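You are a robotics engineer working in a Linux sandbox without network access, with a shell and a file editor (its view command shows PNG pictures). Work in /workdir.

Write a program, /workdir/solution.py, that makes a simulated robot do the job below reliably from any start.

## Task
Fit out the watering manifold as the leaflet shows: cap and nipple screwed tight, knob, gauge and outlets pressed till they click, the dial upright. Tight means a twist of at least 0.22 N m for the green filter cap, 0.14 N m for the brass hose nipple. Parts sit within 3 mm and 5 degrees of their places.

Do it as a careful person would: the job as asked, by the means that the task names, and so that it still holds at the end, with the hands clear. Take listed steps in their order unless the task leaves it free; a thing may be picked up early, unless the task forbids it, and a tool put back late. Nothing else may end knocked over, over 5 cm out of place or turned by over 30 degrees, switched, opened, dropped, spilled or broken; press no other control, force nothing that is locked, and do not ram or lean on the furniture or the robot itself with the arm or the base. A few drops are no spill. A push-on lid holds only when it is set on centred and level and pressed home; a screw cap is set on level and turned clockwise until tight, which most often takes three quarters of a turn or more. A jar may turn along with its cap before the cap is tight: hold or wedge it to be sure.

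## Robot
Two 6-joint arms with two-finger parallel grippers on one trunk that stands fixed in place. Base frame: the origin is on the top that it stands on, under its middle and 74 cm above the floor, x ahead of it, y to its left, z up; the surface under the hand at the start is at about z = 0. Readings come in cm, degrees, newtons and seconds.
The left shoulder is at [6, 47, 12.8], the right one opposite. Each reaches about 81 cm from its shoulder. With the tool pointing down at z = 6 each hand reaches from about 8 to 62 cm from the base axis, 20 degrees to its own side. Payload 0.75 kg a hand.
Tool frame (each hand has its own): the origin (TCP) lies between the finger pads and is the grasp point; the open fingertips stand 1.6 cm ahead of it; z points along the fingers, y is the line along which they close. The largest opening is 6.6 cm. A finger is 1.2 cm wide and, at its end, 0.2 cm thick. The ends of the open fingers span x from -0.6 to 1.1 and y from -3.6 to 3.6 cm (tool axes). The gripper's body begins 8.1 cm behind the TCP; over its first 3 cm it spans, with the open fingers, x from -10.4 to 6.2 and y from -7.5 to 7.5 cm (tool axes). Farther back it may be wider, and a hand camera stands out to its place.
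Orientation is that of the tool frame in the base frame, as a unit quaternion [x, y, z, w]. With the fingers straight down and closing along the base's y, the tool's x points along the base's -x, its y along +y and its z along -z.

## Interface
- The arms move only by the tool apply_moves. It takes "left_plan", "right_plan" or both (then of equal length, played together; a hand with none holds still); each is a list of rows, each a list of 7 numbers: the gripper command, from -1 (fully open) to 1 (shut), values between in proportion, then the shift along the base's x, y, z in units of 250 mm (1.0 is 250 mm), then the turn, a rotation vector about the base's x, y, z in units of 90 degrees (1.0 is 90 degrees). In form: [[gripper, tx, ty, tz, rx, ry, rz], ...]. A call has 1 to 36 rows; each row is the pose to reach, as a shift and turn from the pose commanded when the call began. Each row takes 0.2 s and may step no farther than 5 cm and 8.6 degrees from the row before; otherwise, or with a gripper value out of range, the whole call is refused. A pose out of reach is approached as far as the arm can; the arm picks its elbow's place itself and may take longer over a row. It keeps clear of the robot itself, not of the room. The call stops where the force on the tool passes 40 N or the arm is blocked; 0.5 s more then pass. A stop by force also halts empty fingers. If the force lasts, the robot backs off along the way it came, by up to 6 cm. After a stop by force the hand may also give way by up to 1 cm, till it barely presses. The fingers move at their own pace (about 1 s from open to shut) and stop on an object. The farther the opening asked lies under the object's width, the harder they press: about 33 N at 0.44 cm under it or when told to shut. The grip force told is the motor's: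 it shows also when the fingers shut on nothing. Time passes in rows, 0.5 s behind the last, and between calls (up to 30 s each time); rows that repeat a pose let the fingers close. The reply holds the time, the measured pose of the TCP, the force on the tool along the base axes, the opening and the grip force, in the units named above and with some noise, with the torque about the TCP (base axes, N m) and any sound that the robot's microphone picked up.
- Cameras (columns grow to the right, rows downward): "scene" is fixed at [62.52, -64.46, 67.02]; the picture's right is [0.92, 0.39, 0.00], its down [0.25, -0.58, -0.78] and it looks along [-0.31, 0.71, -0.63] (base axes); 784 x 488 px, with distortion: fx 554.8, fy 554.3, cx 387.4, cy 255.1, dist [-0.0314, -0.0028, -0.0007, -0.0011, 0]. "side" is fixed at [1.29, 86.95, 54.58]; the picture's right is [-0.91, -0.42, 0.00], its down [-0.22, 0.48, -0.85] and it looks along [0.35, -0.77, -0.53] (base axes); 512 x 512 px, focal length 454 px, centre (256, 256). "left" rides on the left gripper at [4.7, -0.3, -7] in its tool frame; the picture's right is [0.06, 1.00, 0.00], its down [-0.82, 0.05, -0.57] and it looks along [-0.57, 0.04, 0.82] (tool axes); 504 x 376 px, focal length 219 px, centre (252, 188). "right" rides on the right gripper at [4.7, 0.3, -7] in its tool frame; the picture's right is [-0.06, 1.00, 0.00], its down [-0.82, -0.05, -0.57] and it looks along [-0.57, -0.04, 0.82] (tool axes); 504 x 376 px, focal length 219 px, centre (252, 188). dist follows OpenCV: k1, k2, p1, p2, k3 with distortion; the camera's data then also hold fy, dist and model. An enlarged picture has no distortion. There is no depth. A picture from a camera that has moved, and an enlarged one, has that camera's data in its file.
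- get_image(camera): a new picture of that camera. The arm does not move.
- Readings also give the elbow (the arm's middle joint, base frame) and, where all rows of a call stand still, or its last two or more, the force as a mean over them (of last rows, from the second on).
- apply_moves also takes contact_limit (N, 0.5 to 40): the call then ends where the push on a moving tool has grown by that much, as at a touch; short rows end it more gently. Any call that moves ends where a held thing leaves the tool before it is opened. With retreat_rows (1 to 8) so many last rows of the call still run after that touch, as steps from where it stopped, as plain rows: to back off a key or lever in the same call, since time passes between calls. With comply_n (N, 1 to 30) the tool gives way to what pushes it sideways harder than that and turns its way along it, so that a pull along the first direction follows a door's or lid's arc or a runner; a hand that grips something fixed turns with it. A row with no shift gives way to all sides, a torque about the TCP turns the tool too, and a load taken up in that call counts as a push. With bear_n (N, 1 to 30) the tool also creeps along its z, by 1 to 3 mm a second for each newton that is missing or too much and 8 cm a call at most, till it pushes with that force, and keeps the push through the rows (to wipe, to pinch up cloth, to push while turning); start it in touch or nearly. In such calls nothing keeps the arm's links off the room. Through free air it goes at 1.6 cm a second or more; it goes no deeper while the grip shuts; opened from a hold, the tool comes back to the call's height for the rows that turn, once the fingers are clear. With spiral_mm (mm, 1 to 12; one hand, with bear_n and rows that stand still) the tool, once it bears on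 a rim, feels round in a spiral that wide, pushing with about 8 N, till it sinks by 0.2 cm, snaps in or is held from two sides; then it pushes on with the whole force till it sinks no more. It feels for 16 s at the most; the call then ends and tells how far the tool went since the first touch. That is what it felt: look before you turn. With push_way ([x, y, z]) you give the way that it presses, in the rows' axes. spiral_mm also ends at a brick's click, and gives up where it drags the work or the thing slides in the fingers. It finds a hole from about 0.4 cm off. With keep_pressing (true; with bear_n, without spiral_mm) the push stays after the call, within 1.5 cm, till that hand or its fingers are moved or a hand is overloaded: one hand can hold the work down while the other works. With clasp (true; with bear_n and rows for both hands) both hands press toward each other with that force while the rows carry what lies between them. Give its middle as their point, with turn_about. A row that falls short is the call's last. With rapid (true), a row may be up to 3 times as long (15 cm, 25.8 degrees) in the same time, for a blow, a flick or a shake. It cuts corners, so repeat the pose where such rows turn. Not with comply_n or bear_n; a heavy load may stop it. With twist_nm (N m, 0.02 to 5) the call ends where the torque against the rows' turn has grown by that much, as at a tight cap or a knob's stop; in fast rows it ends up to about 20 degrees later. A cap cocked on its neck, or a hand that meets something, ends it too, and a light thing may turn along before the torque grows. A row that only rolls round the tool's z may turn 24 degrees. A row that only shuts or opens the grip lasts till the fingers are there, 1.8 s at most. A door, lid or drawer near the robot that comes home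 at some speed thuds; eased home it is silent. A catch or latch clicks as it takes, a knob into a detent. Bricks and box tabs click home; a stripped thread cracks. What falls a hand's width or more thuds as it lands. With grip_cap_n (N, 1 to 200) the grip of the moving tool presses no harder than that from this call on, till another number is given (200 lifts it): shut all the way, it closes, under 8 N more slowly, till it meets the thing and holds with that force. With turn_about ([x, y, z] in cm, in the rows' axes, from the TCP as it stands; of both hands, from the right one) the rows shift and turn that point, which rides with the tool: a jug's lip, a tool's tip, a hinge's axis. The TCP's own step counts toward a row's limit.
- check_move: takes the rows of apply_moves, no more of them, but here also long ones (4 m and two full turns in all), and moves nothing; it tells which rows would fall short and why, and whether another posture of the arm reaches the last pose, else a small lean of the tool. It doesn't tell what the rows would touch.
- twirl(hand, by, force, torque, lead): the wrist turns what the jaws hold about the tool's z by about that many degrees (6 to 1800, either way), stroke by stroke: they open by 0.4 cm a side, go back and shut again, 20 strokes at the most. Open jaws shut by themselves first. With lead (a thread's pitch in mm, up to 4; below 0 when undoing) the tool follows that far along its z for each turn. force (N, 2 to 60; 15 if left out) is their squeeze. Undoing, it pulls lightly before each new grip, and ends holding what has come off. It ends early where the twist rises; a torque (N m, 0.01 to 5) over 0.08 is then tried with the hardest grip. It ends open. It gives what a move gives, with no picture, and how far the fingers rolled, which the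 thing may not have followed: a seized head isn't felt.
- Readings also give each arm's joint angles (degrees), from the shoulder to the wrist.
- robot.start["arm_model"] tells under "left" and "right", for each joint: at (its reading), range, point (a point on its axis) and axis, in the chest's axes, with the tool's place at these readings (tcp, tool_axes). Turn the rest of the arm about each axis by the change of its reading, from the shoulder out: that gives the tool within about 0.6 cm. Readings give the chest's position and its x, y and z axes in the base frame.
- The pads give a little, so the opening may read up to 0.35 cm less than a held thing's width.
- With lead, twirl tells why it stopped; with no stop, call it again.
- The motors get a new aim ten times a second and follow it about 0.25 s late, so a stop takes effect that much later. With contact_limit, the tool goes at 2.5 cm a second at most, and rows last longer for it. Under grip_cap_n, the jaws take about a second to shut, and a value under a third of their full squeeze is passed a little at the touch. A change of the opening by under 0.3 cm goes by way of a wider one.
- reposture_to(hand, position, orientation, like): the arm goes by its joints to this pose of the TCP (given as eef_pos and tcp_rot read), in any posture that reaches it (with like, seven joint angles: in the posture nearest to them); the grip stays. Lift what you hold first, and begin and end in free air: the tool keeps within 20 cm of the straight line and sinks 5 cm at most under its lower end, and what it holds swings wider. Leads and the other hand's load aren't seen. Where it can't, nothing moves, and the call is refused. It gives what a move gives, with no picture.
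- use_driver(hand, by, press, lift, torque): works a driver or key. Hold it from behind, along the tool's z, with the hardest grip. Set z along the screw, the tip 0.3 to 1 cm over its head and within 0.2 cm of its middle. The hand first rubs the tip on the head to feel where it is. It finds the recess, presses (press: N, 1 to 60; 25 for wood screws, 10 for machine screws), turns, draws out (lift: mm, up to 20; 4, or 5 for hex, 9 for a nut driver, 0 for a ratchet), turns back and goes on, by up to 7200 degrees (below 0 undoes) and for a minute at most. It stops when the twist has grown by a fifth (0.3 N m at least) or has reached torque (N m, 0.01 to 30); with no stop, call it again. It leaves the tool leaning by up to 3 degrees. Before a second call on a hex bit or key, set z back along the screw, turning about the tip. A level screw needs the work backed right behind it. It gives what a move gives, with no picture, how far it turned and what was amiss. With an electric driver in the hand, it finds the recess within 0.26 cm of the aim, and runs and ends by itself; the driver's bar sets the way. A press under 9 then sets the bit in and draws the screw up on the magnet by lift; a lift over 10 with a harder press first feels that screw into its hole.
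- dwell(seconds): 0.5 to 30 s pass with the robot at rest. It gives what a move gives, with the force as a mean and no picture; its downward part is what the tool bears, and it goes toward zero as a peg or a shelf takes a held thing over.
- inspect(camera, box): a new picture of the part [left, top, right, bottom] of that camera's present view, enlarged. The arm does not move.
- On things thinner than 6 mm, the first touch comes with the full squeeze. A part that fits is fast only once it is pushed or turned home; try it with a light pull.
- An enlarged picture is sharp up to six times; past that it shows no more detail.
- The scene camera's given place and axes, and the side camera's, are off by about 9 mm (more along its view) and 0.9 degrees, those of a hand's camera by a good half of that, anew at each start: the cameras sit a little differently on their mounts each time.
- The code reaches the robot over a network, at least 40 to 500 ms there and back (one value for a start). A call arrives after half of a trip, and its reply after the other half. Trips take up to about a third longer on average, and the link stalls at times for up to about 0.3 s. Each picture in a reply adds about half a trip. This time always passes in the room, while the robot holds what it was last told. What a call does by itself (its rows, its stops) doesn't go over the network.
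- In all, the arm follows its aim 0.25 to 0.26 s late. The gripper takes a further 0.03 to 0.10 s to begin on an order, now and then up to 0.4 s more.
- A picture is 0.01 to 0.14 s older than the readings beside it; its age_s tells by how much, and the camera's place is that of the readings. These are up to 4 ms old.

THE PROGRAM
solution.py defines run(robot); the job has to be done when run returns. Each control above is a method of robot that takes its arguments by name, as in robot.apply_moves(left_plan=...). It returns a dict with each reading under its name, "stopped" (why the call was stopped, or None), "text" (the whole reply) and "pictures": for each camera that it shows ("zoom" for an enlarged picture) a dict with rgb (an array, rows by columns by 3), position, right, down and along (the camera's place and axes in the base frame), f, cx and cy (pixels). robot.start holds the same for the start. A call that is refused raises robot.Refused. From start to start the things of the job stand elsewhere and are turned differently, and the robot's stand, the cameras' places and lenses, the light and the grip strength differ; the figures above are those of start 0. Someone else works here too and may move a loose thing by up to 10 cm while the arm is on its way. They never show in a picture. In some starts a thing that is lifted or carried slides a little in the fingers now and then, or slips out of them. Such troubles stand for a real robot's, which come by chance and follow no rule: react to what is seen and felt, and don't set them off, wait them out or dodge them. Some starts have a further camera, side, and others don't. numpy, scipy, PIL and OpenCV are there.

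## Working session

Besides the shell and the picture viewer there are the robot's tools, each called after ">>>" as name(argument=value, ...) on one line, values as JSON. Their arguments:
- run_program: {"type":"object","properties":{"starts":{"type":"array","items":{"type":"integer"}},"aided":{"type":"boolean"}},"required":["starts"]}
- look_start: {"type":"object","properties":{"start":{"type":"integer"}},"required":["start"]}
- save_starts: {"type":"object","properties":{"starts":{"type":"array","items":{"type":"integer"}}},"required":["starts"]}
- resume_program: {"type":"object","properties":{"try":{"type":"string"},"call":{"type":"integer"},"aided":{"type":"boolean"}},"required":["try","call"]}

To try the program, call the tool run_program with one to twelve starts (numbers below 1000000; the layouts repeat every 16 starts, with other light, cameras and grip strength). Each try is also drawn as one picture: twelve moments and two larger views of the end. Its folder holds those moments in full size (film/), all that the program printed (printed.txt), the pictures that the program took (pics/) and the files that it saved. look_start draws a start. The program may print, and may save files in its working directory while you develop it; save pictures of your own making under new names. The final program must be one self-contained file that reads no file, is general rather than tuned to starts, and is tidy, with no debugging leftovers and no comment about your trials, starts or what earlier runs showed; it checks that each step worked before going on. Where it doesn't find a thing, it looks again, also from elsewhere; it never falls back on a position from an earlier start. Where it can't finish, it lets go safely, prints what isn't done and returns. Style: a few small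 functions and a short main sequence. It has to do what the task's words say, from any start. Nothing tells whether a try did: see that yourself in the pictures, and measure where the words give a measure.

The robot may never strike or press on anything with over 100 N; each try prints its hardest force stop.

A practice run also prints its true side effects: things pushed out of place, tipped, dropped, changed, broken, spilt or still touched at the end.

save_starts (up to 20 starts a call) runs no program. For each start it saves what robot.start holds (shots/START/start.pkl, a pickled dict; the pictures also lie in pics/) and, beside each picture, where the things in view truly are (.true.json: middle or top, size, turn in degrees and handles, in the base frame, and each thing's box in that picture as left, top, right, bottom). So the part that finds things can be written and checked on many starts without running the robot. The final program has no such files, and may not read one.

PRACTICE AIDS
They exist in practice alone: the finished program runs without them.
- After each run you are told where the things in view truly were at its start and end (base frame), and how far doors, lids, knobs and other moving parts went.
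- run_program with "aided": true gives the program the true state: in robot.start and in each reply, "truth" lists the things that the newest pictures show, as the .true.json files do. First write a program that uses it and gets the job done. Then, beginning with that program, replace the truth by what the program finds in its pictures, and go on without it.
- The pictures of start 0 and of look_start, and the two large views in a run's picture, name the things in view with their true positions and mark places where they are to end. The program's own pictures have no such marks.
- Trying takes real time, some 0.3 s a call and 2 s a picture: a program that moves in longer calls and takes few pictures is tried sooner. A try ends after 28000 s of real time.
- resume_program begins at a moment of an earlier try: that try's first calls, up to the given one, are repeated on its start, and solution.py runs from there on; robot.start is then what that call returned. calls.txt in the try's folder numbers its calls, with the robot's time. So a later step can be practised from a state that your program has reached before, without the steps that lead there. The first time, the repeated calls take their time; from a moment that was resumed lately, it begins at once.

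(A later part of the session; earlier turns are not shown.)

```bash
cd /workdir/dev/src; cat g_plan.py h_survey.py
```

```text
# ---------------------------------------------------------------- choosing grasps

# For each part: the height of the grip point, the width there, and how far the fingertips reach below it.
GRIPS = {'ring': (.5, 4.6, .2), 'screen': (5.05, 2.42, .7), 'cap': (2.8, 4.7, 1.4), 'nipple': (1.2, 2.86, .6),
         'knob': (2.55, 3, .55), 'gauge': (3, 4, .65), 'plug': (2.45, 1.6, .55), 'dripper': (2.4, 1.9, .5),
         'mister': (5.7, 1.54, .8)}
YAWS = radians(np.arange(0, 360, 15))
LEANS = radians([-35, -25, -12, 0, 10, 20, 30, 40, 46, 52])
# Ways to take a part that is hemmed in: their cost, the play between the open fingers and it, and a shift along x and z.
SQUEEZES = [(1.5, .8, 0, 0), (2.5, .8, .3, 0), (2.5, .8, -.3, 0), (3, .8, 0, -.25), (4, .8, .3, -.25), (4, .8, -.3, -.25)]


class Part:
    """A part and where it is: the frame has its origin at the foot and z along the axis."""

    def __init__(self, kind, frame):
        self.kind, self.frame, self.shape, self.seated = kind, frame, SHAPES[kind], False
        self.radius, self.height = np.max(PROFILES[kind], axis=0)
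        self.width = GRIPS[kind][1]

    @property
    def middle(self):
        return put(self.frame, self.height / 2 * Z)

    @property
    def points(self):
        return surface(self.kind, self.frame)

    @property
    def upright(self):
        return self.frame[2, 2] > np.cos(radians(6))

    def is_on(self, seat, gap):
        """Whether the part stands on its seat or at most `gap` above it."""
        x, y, z = (self.frame - seat)[:3, 3]
        return self.upright and np.hypot(x, y) < .8 and -1 < z < gap


def pad_point(down, depth):
    """The middle of the pad at `depth` above its lowest corner, for a direction `down` in the tool frame."""
    levels = PAD @ down
    lowest = levels.argmax()
    sides = (slice(None, lowest + 1), slice(None, lowest - 1, -1))
    return np.mean([[np.interp(levels[lowest] - depth, levels[side], c) for c in PAD[side].T] for side in sides], axis=0)


class Grasp(NamedTuple):
    """A way to take a part, with the fingers closing across its axis."""
    arm: Arm
    yaw: float
    lean: float
    play: float = 1.3
    x: float = 0
    z: float = 0

    def opening(self, part):
        return min(part.width + self.play, 6.6)

    def tool(self, part):
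        height, _, depth = GRIPS[part.kind]
        axis, axes = part.frame[:3, 2], tool_axes(self.yaw, self.lean)
        axes = turn(np.cross(axes[:, 1], unit(axes[:, 1] - (axes[:, 1] @ axis) * axis))) @ axes
        if axis[2] < .8 and part.kind != 'ring':
            depth = min(depth + .3, put(part.frame, height * Z)[2] - part.points[:, 2].min() - .25)
        pad = pad_point(-axes[2], max(depth + self.z, .2))
        if part.kind in TIGHT and self.lean == 0:
            pad[0] = 0
        return pose(axes, put(part.frame, height * Z) - axes @ (pad - self.x * X))


def pose_cost(arm, tool, points, room):
    """How unwelcome a tool pose is, with the approach from above; infinite where it cannot be used."""
    slack = min(arm.slack(tool), arm.slack(shifted(tool, 4 * Z)) + radians(5)) if tool[2, 2] < -.5 else -1
    if slack < 0:
        return np.inf
    joints = arm.solve(tool)
    crowding = CROWDING[room.clearance(put(tool, points))]
    posture = 6 * max(0, radians(20) - slack) + .25 * abs(joints[5] - joints[0]) + .3 * abs(joints[3])
    return crowding + posture + 4 * (np.arcsin(-tool[2, 0]) - radians(8)) ** 2


def picks(arms, part, room):
    """The usable grasps of a part where it lies, with their costs, cheapest first."""
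    axis, found = part.frame[:3, 2], []
    yaws = YAWS if abs(axis[2]) > .98 else np.arctan2(axis[1], axis[0]) + np.array([0, np.pi])
    for extra, *squeeze in [(0,)] + SQUEEZES:
        if sum(cost < extra + 1.5 for cost, _ in found) < 3:
            grasps = [Grasp(*choice, *squeeze) for choice in product(arms, yaws, LEANS)]
            points = hand_points(grasps[0].opening(part))
            found += [(extra + pose_cost(grasp.arm, grasp.tool(part), points, room), grasp) for grasp in grasps]
    return sorted((each for each in found if each[0] < np.inf), key=itemgetter(0))


def best_goal(arm, part, held, goals, room):
    """Of the (cost, frame) that `goals` lists for a part held like this, the cheapest with the hand's cost added."""
    points, to_tool, best = hand_points(part.width + .8), inv(held), (np.inf, None)
    for cost, goal in goals(held):
        if cost < best[0]:
            best = min(best, (cost + pose_cost(arm, goal @ to_tool, points, room), goal), key=itemgetter(0))
    return best


def best_grasp(part, grasps, goals, room):
    """The least cost of bringing the part to one of the goals, and the grasp that does it."""
    least, best, tried = np.inf, None, set()
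    for cost, grasp in sorted(grasps, key=itemgetter(0)):
        alike = grasp.arm, grasp.lean, grasp.yaw * (part.kind == 'gauge' or not part.upright)
        if alike not in tried and cost < least:
            tried.add(alike)
            cost += best_goal(grasp.arm, part, inv(grasp.tool(part)) @ part.frame, goals, room)[0]
            if cost < least:
                least, best = cost, grasp
    return least, best


def seat_goals(part, seat):
    """The part on its seat, turned any way; but the gauge with its dial upright."""
    return lambda held: [(0, seat @ pose(turn(yaw * Z))) for yaw in (YAWS[:1] if part.kind == 'gauge' else YAWS)]


def rest_goals(part, room, taker, tries):
    """The part on a free spot: upright if it can be, else lying so that `taker` can stand it up.

    A squat part rights itself from a tilt. After earlier `tries`, lying is less welcome and other spots are chosen.
    """
    free = cv2.distanceTransform(np.uint8(room.heights == 0), cv2.DIST_L2, 3) * CELL
    middle = np.array([19., 4 * taker.side, 0]) + [(0, 0, 0), (0, 0, 0), (3, 18 * taker.side, 0), (0, -9 * taker.side, 0)][tries % 4]
    spots = [middle + (x, y, 0) for x in range(-6, 6) for y in range(-12, 13)]
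    spot = max(spots, key=lambda spot: min(free[cells(spot)], 8) - .1 * norm(spot - middle))
    heading = turn(radians(60) * taker.side * (-1) ** (tries // 3) * Z) @ X
    tilts = {0: 8 * (part.kind == 'mister'), 90: 6 + 4 * tries, -90: 6 + 4 * tries, 180: 20 + 4 * tries}
    if part.kind in TIGHT or part.kind == 'ring':
        tilts.update({10: 1, -10: 1, 20: 2.5, -20: 2.5, 30: 4, -30: 4})

    def goals(held):
        square = turn(np.arctan2(held[1, 0], held[1, 1]) * Z)
        for (tilt, cost), yaw in product(tilts.items(), YAWS):
            frame = pose(turn(yaw * Z) @ turn(radians(tilt) * Y) @ square)
            points = surface(part.kind, frame)
            place = spot - np.r_[points[:, :2].mean(0), points[:, 2].min()]
            yield cost + 3 * (abs(tilt) == 90) * norm(frame[:3, 2] - heading), shifted(frame, place)
    return goals


# ---------------------------------------------------------------- finding the parts

# Each colour's hue (degrees) and the contrast with its surroundings that counts as clear; white and dark have no hue.
COLOURS = {'red': (0, .4), 'orange': (-40, .2), 'yellow': (-82, .35), 'green': (-148, .2), 'blue': (125, .2),
           'white': (None, .12), 'dark': (None, -.25), 'wood': (-55, .15)}
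COLOURS_OF = {'dripper': ['red'], 'ring': ['orange'], 'screen': ['yellow'], 'nipple': ['yellow'], 'cap': ['green'],
              'mister': ['blue'], 'gauge': ['white', 'dark'], 'plug': ['white'], 'knob': ['dark']}
BRIGHTNESS = {'gauge': (-9, 9), 'plug': (-.5, 9), 'knob': (-9, -.15)}  # of the parts that have no hue, against the table
TABLE_TINT = np.float32([0, -.08, -.09])
SUPPORTS = np.array([0, PLATE_TOP, BLOCK_TOP])
LEVELS = np.arange(.4, 6.5, .7)
VOXELS = np.stack(np.meshgrid(np.arange(0, 68, .5), np.arange(-64, 64, .5), LEVELS, indexing='ij'), -1, dtype=np.float32)


def tints(tone, arm):
    """Brightness against the table, redness and blueness; the table's known tint takes out the camera's colour cast."""
    return (tone - arm.table_tone) @ np.float32([[1 / 3, 1, 0], [1 / 3, -1, -1], [1 / 3, 0, 1]]) + TABLE_TINT


def strength(tint):
    return np.hypot(tint[..., 1], tint[..., 2])


def hue_axis(colour):
    return np.float32([0, np.cos(radians(COLOURS[colour][0])), np.sin(radians(COLOURS[colour][0]))])


def has_hue(tint, colour):
    return tint @ hue_axis(colour) > .9 * np.maximum(strength(tint), COLOURS[colour][1])


def colour_maps(picture):
    """For each pixel and colour, from 0 to 1, how clearly it has that colour and stands out from what is around."""
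    own = tints(picture.tone, picture.arm)
    contrast = own - tints(np.log(cv2.medianBlur(picture.rgb, 41).astype(np.float32) + 20), picture.arm)
    maps = {}
    for name, (degrees, clear) in COLOURS.items():
        if degrees is None:
            maps[name] = contrast[..., 0] / clear * (strength(own) < .12)
        else:
            maps[name] = (own if name == 'wood' else contrast) @ hue_axis(name) / clear * has_hue(own, name)
    in_shade = contrast @ unit(-TABLE_TINT) / .08 * (own[..., 0] > BRIGHTNESS['plug'][0]) * (strength(own) < .1)
    maps['white'] = np.maximum(maps['white'], in_shade)
    return np.clip(np.dstack(list(maps.values())) * 2 - 1, 0, 1)


def colour_votes(pictures, fixtures):
    """For each voxel and colour, the share of the views that see that colour there."""
    points = VOXELS.reshape(-1, 3)
    votes, views = np.zeros((len(points), len(COLOURS)), np.float32), np.full(len(points), .3, np.float32)
    for picture in pictures:
        picture.place()
        for hull in fixtures:
            picture.cover(hull)
        offsets = points - np.float32(picture.camera[:3, 3])
        distance = norm(offsets, axis=1)
        seen = np.nonzero((distance < 60) & (-offsets[:, 2] > .4 * distance))[0]
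        seen = seen[picture.shows(points[seen])]
        column, row = np.int32(picture.project(points[seen])[0] + .5).T
        weight = np.minimum(35 / distance[seen], 1) ** 3
        votes[seen] += colour_maps(picture)[row, column] * weight[:, None]
        views[seen] += weight
        picture.place()
    return dict(zip(COLOURS, (votes / views[:, None]).T.reshape(-1, *VOXELS.shape[:3])))


def likely_places(kind, votes):
    """Where the votes suggest a part of a kind, likeliest first: (score, middle of its coloured body)."""
    radius = np.max(PROFILES[kind], axis=0)[0]
    reach = np.hypot(*np.mgrid[-7:8, -7:8]) / 2
    stencil = np.float32((reach <= radius) & (reach >= (kind == 'ring') * 1.8))
    if kind in BRIGHTNESS:
        score = cv2.filter2D(votes, -1, stencil / stencil.sum())
        score = 1.5 * (score - .8 * cv2.dilate(score, np.uint8(abs(reach - radius - 1.4) < .3)))
    else:
        rim = np.float32((abs(reach - radius - .9) < .5) | (reach < (kind == 'ring') * 1.2))
        score = cv2.filter2D(votes ** 2, -1, stencil / stencil.sum() - .5 * rim / rim.sum())
    top = score.max(2)
    peaks = np.argwhere((top == cv2.dilate(top, np.ones((7, 7)))) & (top > .05))
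    places = []
    for i, j in peaks:
        near = np.s_[max(i - 5, 0):i + 6, max(j - 5, 0):j + 6]
        weights = np.maximum(score[near] - .6 * top[i, j], 0)[..., None]
        places.append((top[i, j], (VOXELS[near] * weights).sum((0, 1, 2)) / weights.sum()))
    return sorted(places, key=lambda item: -item[0])


def manifold_hulls(manifold):
    """Point sets whose convex hulls make up the manifold's pipework."""
    ring = np.array([(np.cos(a), np.sin(a), 0) for a in np.arange(8) * np.pi / 4])
    hulls = [np.vstack([ring * (profile[i][0] + .1) + (*at, z) for z in (PLATE_TOP, profile[i][1] + .1)])
             for profile, at in UPRIGHTS for i in (1, 3)]
    for start, end, radius in PIPES:
        across = ring @ np.array([np.cross(unit(np.r_[np.subtract(end, start), 0]), Z), Z, Z]) * (radius + .1)
        hulls.append(np.vstack([across + (*at, PIPE_Z) for at in (start, end)]))
    return [put(manifold, hull) for hull in hulls]


def block_heights(votes):
    """A height map of the wooden blocks, from the votes for their colour."""
    tops = cv2.morphologyEx(np.uint8(votes[..., abs(LEVELS - BLOCK_TOP).argmin()] > .5), cv2.MORPH_CLOSE, np.ones((5, 5)))
    tops, heights = cv2.morphologyEx(tops, cv2.MORPH_OPEN, np.ones((9, 9))), np.zeros(GRID, np.float32)
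    count, labels = cv2.connectedComponents(tops)
    for label in range(1, count):
        stamp(heights, VOXELS[labels == label, 0], .25, BLOCK_TOP)
    return heights


def table_tone(pictures):
    spots = VOXELS[24:90:3, 40:220:3, 0].reshape(-1, 3)
    return np.median(np.vstack([sample(p.tone, p.project(spots)[0][None])[0][p.shows(spots)] for p in pictures]), axis=0)


def nearest_views(pictures, place):
    """The five nearest pictures that show a place from above."""
    around = place + np.array([(2, 2, 0), (-2, 2, 0), (2, -2, 0), (-2, -2, 0), (0, 0, 2)])
    views = [p for p in pictures if p.shows(around).all() and unit(p.camera[:3, 3] - place)[2] > .5]
    return sorted(views, key=lambda picture: norm(picture.camera[:3, 3] - place))[:5]


def candidates(kind, votes, pictures, taken, remembered):
    """The parts of a kind that the pictures suggest, each with a score for colour, outline and having been near before."""
    places, shape = [], SHAPES[kind]
    for score, place in likely_places(kind, np.max([votes[colour] for colour in COLOURS_OF[kind]], axis=0)):
        if taken[cells(place)] < max(place[2], 2) and all(norm((place - other)[:2]) > 1.5 for _, other in places):
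            places.append((score, place))
    for score, place in places[:10]:
        distances = [norm((part.middle - place)[:2]) for part in remembered]
        starts = [pose(place=(*place[:2], z)) for z in SUPPORTS]
        starts += [part.frame for part, distance in zip(remembered, distances) if distance < 3]
        views = nearest_views(pictures, place)
        frame, share, _ = max((fit(shape, start, views, (.5, .35, .2, .15), FREE_SHIFT) for start in starts), key=itemgetter(1))
        if share < .4:
            frame = pose(place=place - shape.ends.mean(0))
        yield share + score / 2 - .015 * np.clip(min(distances, default=0) - 8, 0, 20), Part(kind, frame)


def likeness(part, frame, picture):
    """From 0 to 1, how well a picture shows a part at about this frame, in outline and in colour."""
    frame, share, _ = locate(part.shape, frame, [picture], (.02, .02, .02, .7, .7, .2), 1000)
    if share == 0:
        return 0
    points, normals = part.shape.edges(picture, frame)
    both_sides = picture.project(put(frame, points))[0] + np.multiply.outer([-4, 4], normals)
    tint = tints(sample(picture.tone, both_sides), picture.arm)
    if part.kind in BRIGHTNESS:
        low, high = BRIGHTNESS[part.kind]
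        coloured = (strength(tint) < .1) & (low < tint[..., 0]) & (tint[..., 0] < high)
    else:
        coloured = has_hue(tint, COLOURS_OF[part.kind][0])
    return share * min(coloured.any(0).mean() / .85, 1)


def recognise(part, pictures):
    """Fit a part to close pictures: as it was thought to lie, or else with its axis any way. Returns likeness and frame."""
    def attempt(axes, swing, along):
        start = pose(axes, part.middle - axes[:, 2] * part.height / 2)
        frame, share, _ = locate(part.shape, start, pictures, (swing, swing, 0, 1.5, 1.5, along), 2000, axes)
        return share * (surface(part.kind, frame)[:, 2].min() > -.8), frame

    def judged(attempts, count):
        frames = [polish(part.shape, frame, pictures, (.05,) * 3 + (.2,) * 3)[:2]
                  for _, frame in sorted(attempts, key=itemgetter(0))[-count:]]
        return [(np.mean([likeness(part, frame, picture) for picture in pictures]), share, frame) for frame, share in frames]

    found = judged([attempt(part.frame[:3, :3] @ turn(flip * X), .04, 1.2) for flip in (0, np.pi)], 2)
    if max(found, key=itemgetter(0))[0] < .66:
        ways = [turn(2.4 * k * Z) @ turn(np.arccos(1 - (k + .5) / 25) * Y) for k in range(50)]
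        found += judged([attempt(axes, .25, 1 + part.height / 4) for axes in ways], 3)
    say('   likeness', ' '.join('%.2f/%.2f/%.0f' % (a, b, np.degrees(np.arccos(f[2, 2]))) for a, b, f in found))  #dev
    score, _, frame = max(found, key=lambda each: each[0] + each[1])
    if part.kind in LAID_IN and frame[2, 2] < 0:
        frame = frame @ pose(turn(np.pi * X), part.height * Z)
    return score, frame


FREE_SHIFT = (.001, .001, .001, .5, .5, .15)
DIAL = np.array([(x, y, 3.9) for x, y in product(np.arange(-1.8, 1.8, .04), repeat=2) if np.hypot(x, y) < 1.75])
ARCS_APART, ARCS_HEADING = 1.98, radians(39.3)


def dial_arcs(picture, frame):
    """How far a gauge's green arc lies from its red one, in the gauge's frame."""
    tone = sample(picture.tone, picture.project(put(frame, DIAL))[0][None])[0]
    redness = tone[:, 0] - tone[:, 1] - np.median(tone[:, 0] - tone[:, 1])
    green, red = redness <= np.percentile(redness, 5) / 2, redness >= np.percentile(redness, 97.5) / 2
    return DIAL[green].mean(0) - DIAL[red].mean(0)


def by_dial(picture, frame):
    """A gauge's frame, turned about its axis so that x points to the top of the dial."""
    x, y, _ = dial_arcs(picture, frame)
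    say('   dial %.2f %.1f' % (np.hypot(x, y), np.degrees(np.arctan2(y, x) - ARCS_HEADING)))  #dev
    if abs(np.hypot(x, y) - ARCS_APART) > .2:
        raise Trouble('the dial could not be read')
    return frame @ pose(turn((np.arctan2(y, x) - ARCS_HEADING) * Z))
```

```bash
cd /workdir/dev/src; cat i_bench.py
```

```text
# ---------------------------------------------------------------- the work place

# Views of the manifold for the left arm (mirrored for the right): place along it, yaw, lean, distance.
MANIFOLD_VIEWS = ((0, 0, 20, 17), (0, -50, 25, 15), (3, -100, 0, 15), (10, -40, -10, 14), (5, 70, 10, 15))
# Views of the table likewise: x, y, yaw, lean.
TABLE_VIEWS = ((16, 12, 0, -8), (20, 32, -40, -15), (31, 10, -90, 5), (34, 21, -90, 0), (34, 33, -90, 0), (34, 45, -90, 0),
               (32, 57, -90, 0), (45, 48, -20, 0), (47, 30, 0, 0))


class Bench:
    """The robot and all that it knows of its work place."""

    def __init__(self, robot):
        self.link = Link(robot)
        self.arms = [Arm(self.link, 'left'), Arm(self.link, 'right')]
        self.calibration = Calibration(self.arms)
        self.leaflets = [pose(place=(47.5, y, 0)) for y in (-63, -21, 21, 63)]  # kept off all along till they are seen
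        self.clutter = np.zeros(GRID, np.float32)
        self.parts, self.runners_up, self.mistaken = [], [], []
        self.hold, self.fastened, self.mishaps, self.relays = None, set(), 0, 0
        self.random = np.random.default_rng(0)

    @property
    def manifold(self):
        return self.calibration.manifold

    def loose(self, kind=None):
        return [part for part in self.parts if not part.seated and kind in (None, part.kind)]

    def doubt(self, part):
        self.mistaken.append(Part(part.kind, part.frame))

    def doubts(self, part):
        """How often such a part was looked for or reached for in vain at this place."""
        return sum(other.kind == part.kind and norm(other.middle - part.middle) < 2 for other in self.mistaken)

    def fixed_heights(self):
        return fixed_heights(self.arms, self.manifold, self.leaflets)

    def room(self, without=None, also=()):
        heights = np.maximum(self.fixed_heights(), self.clutter)
        for part in (*self.parts, *also):
            if part is not without:
                stamp(heights, part.points, 0, part.points[:, 2].max())
        return Room(heights)

    def park(self, arm):
        goal = pose(tool_axes(0, 0), (30, 50 * arm.side, 26))
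        if norm(arm.tool[:3, 3] - goal[:3, 3]) > 8:
            travel(arm, goal, self.room())

    def go(self, arm, goal):
        """Move one arm, with the other one out of its way."""
        self.park(self.arms[arm.side > 0])
        if self.hold:
            travel(arm, goal, self.room(self.hold.part), surface(self.hold.part.kind, self.hold.held))
        else:
            travel(arm, goal, self.room())

    def close_up(self, arm, part, margin=4):
        picture = arm.look(part.middle, max(part.height, 2 * part.radius) + margin)
        picture.blockers = [(MANIFOLD, self.manifold)] + [
            (other.shape, other.frame) for other in self.parts if other is not part and norm(other.middle - part.middle) < 12]
        return picture

    def as_seen(self, arm, seat):
        """A frame on the manifold, corrected by where the arm's camera sees the manifold now, if it sees it well."""
        picture = arm.look()
        picture.blockers = [(part.shape, part.frame) for part in self.parts if norm(part.middle - seat[:3, 3]) < 25]
        frame, share, _ = fit(MANIFOLD, self.manifold, [picture], (.3, .2, .1, .1), (.006,) * 3 + (.2,) * 3)
        seen = frame @ inv(self.manifold) @ seat
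        say('   manifold %.2f' % share, (seen - seat)[:3, 3])  #dev
        return seen if share > .45 and norm((seen - seat)[:3, 3]) < .4 else seat


def calibrate(bench, arm):
    """Learn where an arm's hand and camera truly are from its fingers and from views of the manifold."""
    calibration = bench.calibration
    for x, y in ((30, 10), (27, 0), (33, 18), (25, 12)):
        bench.go(arm, pose(tool_axes(0, radians(12)), (x, y * arm.side, 28)))
        for opening in (3, 6.6):
            arm.grip(opening)
            calibration.note_fingers(arm.look(put(arm.tool, .8 * Z), opening + 1))
        pictures = [arm.look()]
        if bench.manifold is None:
            calibration.note_manifold(pictures[0], pose(place=(35, 4, 0)), (.09, .09, .3, 8, 15, 1.2), 30000)
        else:
            calibration.note_manifold(pictures[0], bench.manifold, (.09, .09, .2, 4, 4, 1.5), 15000)
        if bench.manifold is None:
            continue
        for y, yaw, lean, distance in MANIFOLD_VIEWS:
            axes = tool_axes(radians(yaw * arm.side), radians(lean))
            goal = pose(axes, put(bench.manifold, (0, y * arm.side, 4)) - axes @ (1.5, 0, distance))
            inward = unit((arm.shoulder - goal[:3, 3]) * [1, 1, 0])
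            bench.go(arm, next((shifted(goal, k * inward) for k in range(30)
                                if arm.slack(shifted(goal, k * inward)) > radians(5)), goal))
            pictures.append(arm.look())
            calibration.note_manifold(pictures[-1], bench.manifold, (.08, .08, .1, 2.5, 2.5, 1.5), 8000)
        for picture in pictures:
            if picture not in calibration.agreeing(arm):
                calibration.note_manifold(picture, bench.manifold, (.02, .02, .02, .6, .6, .6))
        say(arm.name, ' '.join('%.2f/%.1f' % (calibration.sightings[p][-1], norm(calibration.miss(p))) if p in calibration.sightings else '-' for p in pictures), len(calibration.fingers))  #dev
        _pk.dump((calibration.guess, calibration.values), open('cal.pkl', 'wb'))  #dev
        if len(calibration.agreeing(arm)) >= 4 and any(seen_by is arm for seen_by, _, _ in calibration.fingers):
            return
    raise Trouble(f'the {arm.name} camera did not find the manifold')


def find_leaflets(bench, pictures):
    """Narrow the keep-out along the wall to the leaflet behind the manifold and its neighbour on the right."""
    found = []
    for y, span in ((bench.manifold[1, 3], 12), (-66, 8)):
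        guess = pose(place=(52, y, 0))
        views = sorted(pictures, key=lambda picture: -picture.shows(put(guess, LEAFLET.creases[:, :3])).sum())[:8]
        found.append(locate(LEAFLET, guess, views, (0, 0, .08, 6, span, 0), 10000))
    say('leaflets', [(f[0][:2, 3], round(f[1], 2)) for f in found])  #dev
    if found[0][1] > .2:
        bench.leaflets = [found[0][0], found[1][0] if found[1][1] > .2 else pose(place=(found[0][0][0, 3] - 1, -60, 0))]


def view_table(bench):
    """Pictures of the whole table from both hands, each time from somewhat other places."""
    pictures, scatter = [], min(len(bench.mistaken), 2)
    for arm in sorted(bench.arms, key=lambda arm: abs(arm.tool[1, 3])):
        arm.grip(6.6)
        for x, y, yaw, lean in TABLE_VIEWS:
            dx, dy, dyaw = bench.random.uniform(-1, 1, 3) * scatter * (1, 1.5, 8)
            bench.go(arm, pose(tool_axes(radians(yaw * arm.side + dyaw), radians(lean)), (x + dx, y * arm.side + dy, 28)))
            pictures.append(arm.look())
    return pictures


def survey(bench):
    """Look the table over and note the likeliest place of each part that is still loose, and what else stands about."""
    pictures = view_table(bench)
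    if len(bench.leaflets) > 2:
        find_leaflets(bench, pictures + list(bench.calibration.sightings))
    seated = [part for part in bench.parts if part.seated]
    for arm in bench.arms:
        arm.table_tone = table_tone([picture for picture in pictures if picture.arm is arm])
    fixtures = manifold_hulls(bench.manifold) + [(part.points - part.middle) * 1.1 + part.middle for part in seated]
    votes = colour_votes(pictures, fixtures)
    wanted = Counter(kind for kind, _, _ in STEPS) - Counter(part.kind for part in seated)
    found = [(score - .15 * min(bench.doubts(part), 3), part) for kind in wanted
             for score, part in candidates(kind, votes, pictures, bench.fixed_heights(), bench.loose(kind))]
    bench.parts, bench.runners_up, bench.clutter = seated, [], block_heights(votes['wood'])
    for score, part in sorted(found, key=itemgetter(0), reverse=True):
        gap = min((norm(other.middle - part.middle) for other in bench.parts), default=99)
        if wanted[part.kind] > 0 and gap > 1.5:
            wanted[part.kind] -= 1
            bench.parts.append(part)
            say('  found', part.kind, part.frame[:3, 3], round(score, 2))  #dev
        elif gap > 2.5 and score > .3:
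            bench.runners_up.append(part)
            if part.kind == 'nipple' and score > .45 and gap > 5:
                stamp(bench.clutter, part.points, 0, part.height)


def viewpoints(bench, part):
    """An arm and two tool poses from which its camera sees a part closely and from different sides."""
    room, around, points, views = bench.room(), bench.room(part).heights, hand_points(6.6), []
    for arm, yaw, lean in product(bench.arms, YAWS[::2], radians([-20, 0, 15, 30])):
        axes = tool_axes(yaw, lean)
        tool = pose(axes, part.middle - (part.height / 2 + 6.5) * axes[:, 2])
        sight = np.linspace(part.middle, (tool @ arm.mount)[:3, 3], 30)
        cost = pose_cost(arm, tool, points, room) + (around[cells(sight)] > sight[:, 2] - 1).sum() / 4 - 3 * lean
        if cost < np.inf:
            views.append((cost, arm, tool, unit(sight[-1] - sight[0])))
    pairs = [(a[0] + b[0] + 10 * max(a[3] @ b[3] - .6, 0) + .3 * norm(a[1].solve(a[2]) - b[1].solve(b[2])), a[1], a[2], b[2])
             for a, b in combinations(views, 2) if a[1] is b[1]]
    if not pairs:
        raise Trouble(f'a {part.kind} lies out of reach')
    pairs = sorted(pairs, key=itemgetter(0))[:1 + 15 * bench.mishaps]
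    return pairs[bench.random.integers(len(pairs))][1:]


def study(bench, part):
    """Look at a part closely and settle just how it lies; returns whether it is there."""
    (arm, *tools), pictures = viewpoints(bench, part), []
    arm.opening = 6.6
    for tool in tools:
        bench.go(arm, tool)
        pictures.append(bench.close_up(arm, part, 5))
    score, frame = recognise(part, pictures)
    middle = Part(part.kind, frame).middle
    in_pipework = part.kind in BRIGHTNESS and bench.fixed_heights()[cells(middle)] > middle[2] + .5
    say(' study', part.kind, arm.name, 'share %.2f' % score, frame[:3, 3], 'axis', frame[:3, 2], tr(part), 'call', len(LOG))  #dev
    if score < .58 or in_pipework:
        bench.doubt(part)
        return False
    part.frame = frame
    if part.upright:
        part.frame = pose(place=frame[:3, 3])
    gaps = SUPPORTS - part.points[:, 2].min()
    part.frame = shifted(part.frame, min(gaps, key=abs) * (abs(gaps).min() < .35) * Z)
    if part.kind == 'gauge' and part.upright:
        frame = locate(part.shape, part.frame, pictures[-1:], (.02, .02, .001, .7, .7, .2), 1000)[0]
        part.frame = pose(by_dial(pictures[-1], frame)[:3, :3], part.frame[:3, 3])
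    return True


def find(bench, kind, seat):
    """A loose part of a kind, looked at closely. Where it is not as last seen, the table is looked over again."""
    def choices():
        return sorted(bench.loose(kind), key=lambda part: (
            not part.is_on(seat, 1.5), bench.doubts(part), abs(part.frame[0, 3] - bench.manifold[0, 3])))

    for part in choices()[:1]:
        if (part.is_on(seat, 1.5) or bench.doubts(part) % 3 < 2) and study(bench, part):
            return part
    survey(bench)
    for part in choices() + [part for part in bench.runners_up if part.kind == kind][:2]:
        if study(bench, part):
            bench.parts += [part] * (part not in bench.parts)
            return part
    raise Trouble(f'no {kind} was found')
```

```bash
cd /workdir/dev/src; cat j_work.py; cat ../devlog.py
```

```text
# ---------------------------------------------------------------- handling a part

FINGERTIP = np.array([.4, 0, 1.3])
PITCH, STROKE = .2, radians(165)  # of the threads, in cm a turn; of the wrist, to either side


class Hold:
    """A part in a hand; `held` is the part's frame in the tool frame."""

    def __init__(self, bench, arm, part):
        self.bench, self.arm, self.part, self.clicks = bench, arm, part, arm.link.clicks
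        self.held = inv(arm.tool) @ part.frame
        self.held[1, 3] -= put(self.held, GRIPS[part.kind][0] * Z)[1]

    @property
    def frame(self):
        return self.arm.tool @ self.held

    def tool_at(self, goal, height=0):
        return shifted(goal, height * Z) @ inv(self.held)

    def height_over(self, goal):
        return self.frame[2, 3] - goal[2, 3]

    def measure(self):
        """See how the part sits in the fingers; returns whether it has slid."""
        part = self.part
        part.frame = self.frame
        picture = self.bench.close_up(self.arm, part)
        picture.covered[:], picture.blockers = 0, []
        axes, has_dial = picture.tool[:3, :3], part.kind == 'gauge' and part.frame[2, 2] > .85

        def change(frame):
            return norm((frame - part.frame)[:3, 2:], axis=0)

        def merit(found):
            frame, share, _ = found
            return share - change(frame) @ (.5, .05) - has_dial * abs(norm(dial_arcs(picture, frame)) - ARCS_APART)

        found = [fit(part.shape, part.frame, [picture], (.15, .1, .05), (.02, .02, .02, .2, .1, .2), axes)]
        found.append(polish(part.shape, found[0][0], [picture], (.04, .04, .04, .2, .12, .2), axes))
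        for swing, count in ((.04, 3000), (.4, 8000), (.4, 12000)):
            if max(map(merit, found)) < .72:
                frame = locate(part.shape, part.frame, [picture], (.04, swing, .04, 1, .15, 1), count, axes)[0]
                found.append(polish(part.shape, frame, [picture], (.04, .04, .04, .2, .12, .2), axes))
        frame, share, _ = max(found, key=merit)
        if share < .42:
            raise Trouble(f'the {part.kind} was not seen in the fingers')
        frame = by_dial(picture, frame) if has_dial else spun_like(frame, part.frame)
        slid = (change(frame) > (radians(4), .4)).any() or norm((frame - part.frame)[:3, 0]) > radians(12)
        say('   held', ' '.join('%.2f' % f[1] for f in found), '> %.2f' % share, 'SLID' * int(slid), np.degrees(step_between(self.held, inv(picture.tool) @ frame)[:3]), step_between(self.held, inv(picture.tool) @ frame)[3:], 'w', self.arm.width, tr(part), 'call', len(LOG))  #dev
        part.frame, self.held = frame, inv(picture.tool) @ frame
        return slid

    def lift(self):
        """Raise the part over what stands beside it; a part that does not come is let go."""
        beside = self.bench.room(self.part).widened[-1][cells(surface(self.part.kind, self.frame))].max()
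        start = self.arm.tool[2, 3]
        reply = self.arm.sink(-np.clip(min(beside, 9) + 3 - self.frame[2, 3], 4, 10), 1, contact_limit=30)
        if reply['stopped'] and self.arm.tool[2, 3] < start + .7:
            self.release()
            raise Trouble(f'the {self.part.kind} did not come up')

    def release(self):
        self.part.frame = self.frame
        self.arm.grip(self.part.width + .8)
        self.bench.hold = None
        self.arm.sink(-self.part.height + GRIPS[self.part.kind][0] - 4, 1)


def pick(bench, part, grasp):
    """Come down over a part, check its place once more, and grip it."""
    arm, tool = grasp.arm, grasp.tool(part)
    over = part.points[:, 2].max() - put(tool, PAD)[:, 2].min() + .6
    arm.opening = grasp.opening(part)
    bench.go(arm, shifted(tool, (over + 3.5) * Z))
    arm.ease(shifted(tool, (over + 1.2) * Z), FINGERTIP)
    frame, share, _ = locate(part.shape, part.frame, [bench.close_up(arm, part)], (.003, .003, .003, 1, 1, .15))
    say(' pick', arm.name, np.degrees(grasp[1:3]), grasp[3:], 'share %.2f' % share, (frame - part.frame)[:3, 3], 'call', len(LOG), 't', bench.link.reading['time_s'])  #dev
    if share < .5:
        raise Trouble(f'the {part.kind} had been moved')
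    part.frame = frame
    tool = grasp.tool(part)
    arm.settle(shifted(tool, over * Z), FINGERTIP, .12)
    for _ in range(2):
        depth = (put(arm.tool, FINGERTIP) - put(tool, FINGERTIP))[2]
        if depth > .08:
            arm.demand(arm.sink(depth))
    if part.kind == 'ring' and part.upright:
        arm.bear(3, 4)
    say('  at', put(arm.tool, FINGERTIP) - put(tool, FINGERTIP))  #dev
    if norm(put(arm.tool, FINGERTIP) - put(tool, FINGERTIP)) > .7:
        raise Trouble(f'the fingers did not get round the {part.kind}')
    arm.grip(0)
    say('  width', arm.width, tr(part))  #dev
    if abs(arm.width - part.width + .1) > .45:
        arm.grip(grasp.opening(part))
        raise Trouble(f'the {part.kind} was not gripped')
    bench.hold = Hold(bench, arm, part)
    return bench.hold


def carry(hold, goals, clear):
    """Lift the part and bring it over the best of the goals, `clear` and 3 cm above it; returns that goal."""
    bench, arm, part = hold.bench, hold.arm, hold.part
    hold.lift()
    for _ in range(4):
        goal = best_goal(arm, part, hold.held, goals, bench.room(part))[1]
        if goal is None:
            break
        bench.go(arm, hold.tool_at(goal, clear + 3))
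        if not hold.measure():
            return goal
    raise Trouble(f'the {part.kind} sat too badly in the fingers')


def resting(bench, part):
    """The goals for putting a part down so that the arm nearer to its seat can take it."""
    place = next(place for kind, place, _ in STEPS if kind == part.kind)
    return rest_goals(part, bench.room(part), bench.arms[int(put(bench.manifold, place)[1] < 0)], bench.relays + bench.mishaps // 2)


def set_down(hold):
    """Put the held part on a free spot in the middle of the table."""
    arm, part = hold.arm, hold.part
    goal = carry(hold, resting(hold.bench, part), 1)
    say(' set down', goal[:3, 3], goal[:3, 2])  #dev
    arm.ease(hold.tool_at(goal, 1), hold.held[:3, 3])
    for _ in range(2):
        height = surface(part.kind, hold.frame)[:, 2].min()
        if height > .05:
            arm.sink(height + .1, .3)
    hold.release()


def line_up(hold, goal, clear):
    """Bring the part's foot just over its socket, by eye; returns the goal as the camera sees it from there."""
    arm, seen = hold.arm, goal
    arm.ease(hold.tool_at(goal, clear + 1.5), hold.held[:3, 3])
    for _ in range(5):
        if hold.measure():
            return None
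        seen = hold.bench.as_seen(arm, goal)
        miss = step_between(hold.frame, shifted(seen, (clear + .5) * Z))
        say('  miss', np.degrees(miss[:3]), miss[3:])  #dev
        if norm(miss[3:5]) < .1 and abs(miss[5]) < .4 and norm(miss[:3]) < radians(2):
            break
        arm.ease(hold.tool_at(seen, clear + .5), hold.held[:3, 3])
        arm.settle(hold.tool_at(seen, clear + .5), hold.held[:3, 3])
    return seen


def enter(hold, seat, mouth):
    """Feel the part into its socket, as far as it goes with a light push; returns whether it is in."""
    arm, kind = hold.arm, hold.part.kind
    if kind == 'ring':
        arm.sink(hold.height_over(seat) - .1, .3)
    else:
        arm.sink(max(hold.height_over(seat) - mouth - .5, 0))
        arm.bear(4, 14 if kind == 'screen' else 7)
        say('  bear4 %.2f' % hold.height_over(seat), arm.link.clicks, tr(hold.part))  #dev
        if hold.height_over(seat) > mouth - .35:
            arm.bear(6, spiral_mm=3)
            if kind == 'screen':
                arm.bear(4, 14)
    say('  in %.2f' % hold.height_over(seat), arm.link.clicks, tr(hold.part), 'call', len(LOG))  #dev
    return hold.height_over(seat) < mouth - .3


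def press_home(hold, seat):
    """Press harder and harder till the part clicks; returns whether it did."""
    for force in (8, 12, 17):
        if hold.arm.link.clicks == hold.clicks and hold.height_over(seat) > -.5:
            hold.arm.bear(force)
            say('  press', force, '%.2f' % hold.height_over(seat), hold.arm.link.clicks, tr(hold.part))  #dev
    return hold.arm.link.clicks > hold.clicks


def insert(hold, seat, mouth):
    """Carry the part to its socket and put it in; a push fit is pressed till it clicks."""
    part = hold.part
    clear = max(mouth, hold.bench.room(part).heights[cells(seat[:3, 3])] - seat[2, 3])
    for _ in range(4):
        seen = line_up(hold, carry(hold, seat_goals(part, seat), clear), clear)
        if seen is not None and enter(hold, seen, mouth) and (part.kind in (*TIGHT, *LAID_IN) or press_home(hold, seen)):
            return
    raise Trouble(f'the {part.kind} did not go into its socket')


def regrip(hold, place, roll):
    """Lift the open fingers clear, and bring them back round an upright part at `place`, with the wrist at about `roll`."""
    arm, part = hold.arm, hold.part
    arm.grip(part.width + 1.2)
    arm.sink(-part.height - 1.5, 1.5)
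    arm.demand(arm.spin(roll - arm.roll))
    part.frame = pose(place=place)
    grasp = Grasp(arm, np.arctan2(-arm.tool[0, 1], arm.tool[1, 1]), 0).tool(part)
    say('   regrip', np.degrees(step_between(arm.tool, grasp)[:3]), step_between(arm.tool, grasp)[3:])  #dev
    arm.settle(grasp, np.zeros(3), .2)
    hold.held = inv(grasp) @ part.frame


def shut_on(hold):
    hold.arm.grip(0)
    if abs(hold.arm.width - hold.part.width) > .45:
        raise Trouble(f'the {hold.part.kind} left the fingers')


def proves_tight(hold):
    """Turn on bit by bit; returns whether the twist gets over the task's by more than the wrist's friction."""
    arm, least, twists = hold.arm, TIGHT[hold.part.kind], [0]
    shut_on(hold)
    while len(twists) < 15 and (len(twists) < 5 or max(twists) > .08):
        arm.spin(radians(2))
        twists.append(arm.twist)
        if min(twists[-2:]) > least + .2:
            break
    say('  twists', np.array(twists), 'w', arm.width, tr(hold.part))  #dev
    return min(twists[-2:]) > least + .2 or sorted(twists)[-3] > least + .11


def screw_tight(hold, seat):
    """Turn the part clockwise, stroke by stroke and following its thread down, till it holds back and proves tight."""
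    arm, height = hold.arm, np.clip(hold.height_over(seat), 0, .7)
    place = hold.frame[:3, 3] * [1, 1, 0] + seat[2, 3] * Z
    if norm(hold.held[:2, 2]) > radians(3) or norm(hold.held[:2, 3]) > .25:
        regrip(hold, place + height * Z, -STROKE)
    for _ in range(14):
        shut_on(hold)
        start = arm.roll
        held_back = arm.spin(STROKE - start, PITCH * (STROKE - start) / 2 / np.pi, radians(12), twist_nm=.1)['stopped']
        height = max(height - PITCH * (arm.roll - start) / 2 / np.pi, 0)
        say('  stroke %.0f' % np.degrees(arm.roll - start), 'h %.2f' % height, 'twist %.2f' % arm.twist, 'w', arm.width, tr(hold.part))  #dev
        if held_back:
            regrip(hold, place + height * Z, -radians(60))
            if proves_tight(hold):
                return
        regrip(hold, place + height * Z, -STROKE)
    raise Trouble(f'the {hold.part.kind} did not get tight')


def check_seated(bench, arm, part, seat):
    """Make sure by eye that the part is all the way on its seat."""
    part.frame = seat
    seen = bench.as_seen(arm, seat)
    picture = bench.close_up(arm, part)
    found = [locate(part.shape, seen, [picture], (.02, .02, .001, .05, .05, span), 1000) for span in (.2, 1.2)]
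    frame, share, _ = max(found, key=lambda each: each[1] - .1 * abs(each[0][2, 3] - seen[2, 3]))
    say('  seated? share %.2f' % share, (frame - seen)[:3, 3], tr(part))  #dev
    if part.kind == 'gauge' and share > .5:  #dev
        say('  dial off', np.degrees(step_between(seen, by_dial(picture, frame))[:3]))  #dev
    if share < .5 or abs(frame[2, 3] - seen[2, 3]) > .28:
        raise Trouble(f'the {part.kind} was not seen on its seat')


# ---------------------------------------------------------------- the job

def plan(bench, part, seat):
    """A grasp for a part, and whether it takes the part to the seat or only to a better place on the table."""
    room, level = bench.room(part), part.kind in (*TIGHT, 'ring')
    grasps = [(cost + bench.mishaps * bench.random.random(), grasp) for cost, grasp in picks(bench.arms, part, room)]
    cost, grasp = np.inf, None
    if seat is not None and (part.upright or not (level or part.kind == 'gauge')):
        cost, grasp = best_grasp(part, [g for g in grasps if g[1].lean == 0 or not level], seat_goals(part, seat), room)
    if cost > 7:
        detour, other = best_grasp(part, grasps, resting(bench, part), room)
        say(' plan direct %.1f relay %.1f' % (cost, detour), len(grasps))  #dev
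        if detour + 5 < cost:
            return other, False
    if grasp is None:
        raise Trouble(f'no way was found to take a {part.kind}')
    return grasp, True


def take(bench, part, seat):
    """Plan a grasp and grip the part; a place where that fails is doubted from then on."""
    try:
        grasp, direct = plan(bench, part, seat)
        return pick(bench, part, grasp), direct
    except Trouble:
        bench.doubt(part)
        raise


def clear_way(bench, kind, seat):
    """Move off those loose parts that the fingers could not get at once this seat is taken."""
    for part in bench.loose():
        if part.kind != kind and norm((part.frame - seat)[:2, 3]) < 8:
            now, then = (min([g[0] for g in picks(bench.arms, part, bench.room(part, also))], default=99)
                         for also in ((), [Part(kind, seat)]))
            if then > now + 2 and study(bench, part):
                say(' clear', part.kind, now, then)  #dev
                set_down(take(bench, part, None)[0])


def attempt(bench, kind, place, mouth):
    """One go at a step of the leaflet; returns whether the step is done."""
    seat = bench.manifold @ pose(place=place)
    clear_way(bench, kind, seat)
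    part = find(bench, kind, seat)
    if not (part.is_on(seat, .3) and (kind in LAID_IN or place in bench.fastened)):
        hold, direct = take(bench, part, seat)
        if not direct:
            set_down(hold)
            bench.relays += 1
            return False
        if not (kind in TIGHT and part.is_on(seat, .8)):
            insert(hold, seat, mouth - place[2])
        if kind in TIGHT:
            screw_tight(hold, seat)
        bench.fastened.add(place)
        hold.release()
        check_seated(bench, hold.arm, part, seat)
    part.frame, part.seated = seat, True
    return True


def let_go(bench):
    """After a mishap: put down what is still held, and raise the hands."""
    hold = bench.hold
    if hold and hold.arm.opening == 0 and hold.arm.grip(0) and hold.arm.width > .5 * hold.part.width:
        try:
            set_down(hold)
        except Trouble as trouble:
            say('TROUBLE2', trouble, 'call', len(LOG))  #dev
            if bench.hold and hold.arm.width > .5 * hold.part.width:
                hold.arm.sink(hold.arm.tool[2, 3], contact_limit=6)
    if bench.hold:
        hold.release()
        hold.part.frame[2, 3] = min(hold.part.frame[2, 3], SOCKET_TOP)
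    for arm in bench.arms:
        arm.sink(-np.clip(14 - arm.tool[2, 3], 0, 6), 1)


def do_step(bench, step):
    """Try a step till it is done; returns whether it is."""
    bench.mishaps = bench.relays = 0
    for _ in range(14):
        say('\n==', step[0], 'call', len(LOG), 't', bench.link.reading['time_s'], 'cpu', round(_tm.process_time()))  #dev
        try:
            if attempt(bench, *step):
                return True
        except Trouble as trouble:
            print(f'{step[0]}: {trouble}')
            say('TROUBLE', trouble, 'call', len(LOG))  #dev
            bench.mishaps += 1
            let_go(bench)
    return False


def run(robot):
    bench, undone = Bench(robot), list(STEPS)
    try:
        for arm in bench.arms:
            calibrate(bench, arm)
        for step in STEPS:
            if not (step in FILTER_STEPS and step != undone[0]) and do_step(bench, step):
                undone.remove(step)
        for arm in bench.arms:
            bench.park(arm)
    except Trouble as trouble:
        print(f'Stopped: {trouble}')
    print('Not done: ' + ', '.join(kind for kind, _, _ in undone) if undone else 'The manifold is fitted out.')


# ---- development wrapper (not part of the final program)
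import pickle as _pk, time as _tm, traceback as _tb
LOG = []
def say(*a):
    print(*a, file=open('say.txt', 'a'))
def tr(part):
    for _, _, r, _ in LOG[::-1][:3]:
        T = [t for t in r.get('truth') or [] if t['name'].endswith(part.kind)]
        if T:
            t = min(T, key=lambda t: norm(np.array(t['centre'][:2]) - part.middle[:2]))
            return 'T%s tilt %s yaw %s z%s' % (t['centre'][:2], t['tilt'], t['yaw'], t['foot_top_z'])
    return ''
_call = Link.call
def _logged(self, name, **k):
    r = _call(self, name, **k)
    LOG.append((name, k, {a: b for a, b in r.items() if a != 'pictures'}, {c: {a: b for a, b in p.items() if a != 'rgb'} for c, p in r.get('pictures', {}).items()}))
    if r.get('stopped') and name == 'apply_moves' and 'spiral_mm' not in k: say('   STOP', r['stopped'], 'call', len(LOG))
    if r.get('heard') and 'snap' not in str(r['heard']): say('   HEARD', r['heard'])
    if r.get('time_s', 0) > CAP: raise SystemError('time cap')
    return r
CAP = 2600
Link.call = _logged
_run = run
def run(robot):
    np.set_printoptions(precision=2, suppress=True, linewidth=200, legacy='1.25')
    LOG.append(('start', {}, {a: v for a, v in robot.start.items() if a != 'pictures'}, {c: {a: b for a, b in p.items() if a != 'rgb'} for c, p in robot.start.get('pictures', {}).items()}))
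    t = _tm.time()
    try:
        _run(robot)
    except Exception:
        print(_tb.format_exc())
    finally:
        _pk.dump(LOG, open('log.pkl', 'wb'))
        print('calls', len(LOG), 'real', round(_tm.time() - t), 'cpu', round(_tm.process_time()))
def _safe(f):
    try: f()
    except Exception as e: say('LOGFAIL', repr(e))
```

```bash
cd /workdir; ls runs; cat dev/prof.py
```

```text
002_start0
003_start0
004_start0
005_start0
005_start1
005_start2
006_start0
006_start10
006_start13
006_start2
007_start0
007_start13
007_start2
008_start0
008_start1
008_start10
008_start15
008_start3
008_start5
009_start3
009_start4
010_start3
010_start4
011_start12
011_start3
011_start6
011_start7
011_start8
011_start9
014_start12
015_start12
016_start12
017_start20
017_start27
017_start32
017_start33
017_start34
017_start35
017_start37
017_start38
017_start39
017_start40
017_start41
017_start42
018_start15
018_start28
018_start29
018_start46
019_start0
019_start10
019_start13
019_start2
019_start5
019_start7
020_start13
020_start2
021_start13
022_start13
023_start13
024_start64
024_start65
024_start66
024_start67
024_start68
024_start69
024_start70
024_start71
024_start72
024_start74
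024_start75
024_start77
025_start68
025_start73
025_start74
025_start76
025_start78
025_start79
import os,sys;os.environ['OMP_NUM_THREADS']='1'
import pickle,glob,cv2,numpy as np,cProfile,pstats
cv2.setNumThreads(1)
name=sys.argv[1]; d='/workdir/runs/'+name; out='/workdir/tmp/cap_'+name; os.makedirs(out,exist_ok=True); os.chdir(out)
if os.path.exists('say.txt'): os.remove('say.txt')
L=pickle.load(open(d+'/log.pkl','rb'))
fs=iter(sorted((f for f in glob.glob(d+'/pics/*.png') if '/000_' not in f),key=lambda f:int(os.path.basename(f).split('_')[0])))
class Done(BaseException): pass
class Robot:
    class Refused(Exception): pass
    n=0
    start=dict(L[0][2],pictures={c:dict(p,rgb=np.zeros((376,504,3),np.uint8)) for c,p in L[0][3].items()})
    def __getattr__(s,k):
        def call(**a):
            s.n+=1
            if s.n>=len(L) or L[s.n][0]!=k: print('diverged',s.n,k); raise Done
            return dict(L[s.n][2],pictures={c:dict(p,rgb=cv2.imread(next(fs))[...,::-1].copy()) for c,p in L[s.n][3].items()})
        return call
robot=Robot(); G={'__name__':'sol'}
exec(compile(open('/workdir/solution.py').read(),'sol','exec'),G)
P=cProfile.Profile(); P.enable()
try: G['run'](robot)
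except Done: pass
P.disable(); pstats.Stats(P).sort_stats('cumtime').print_stats(32)
```

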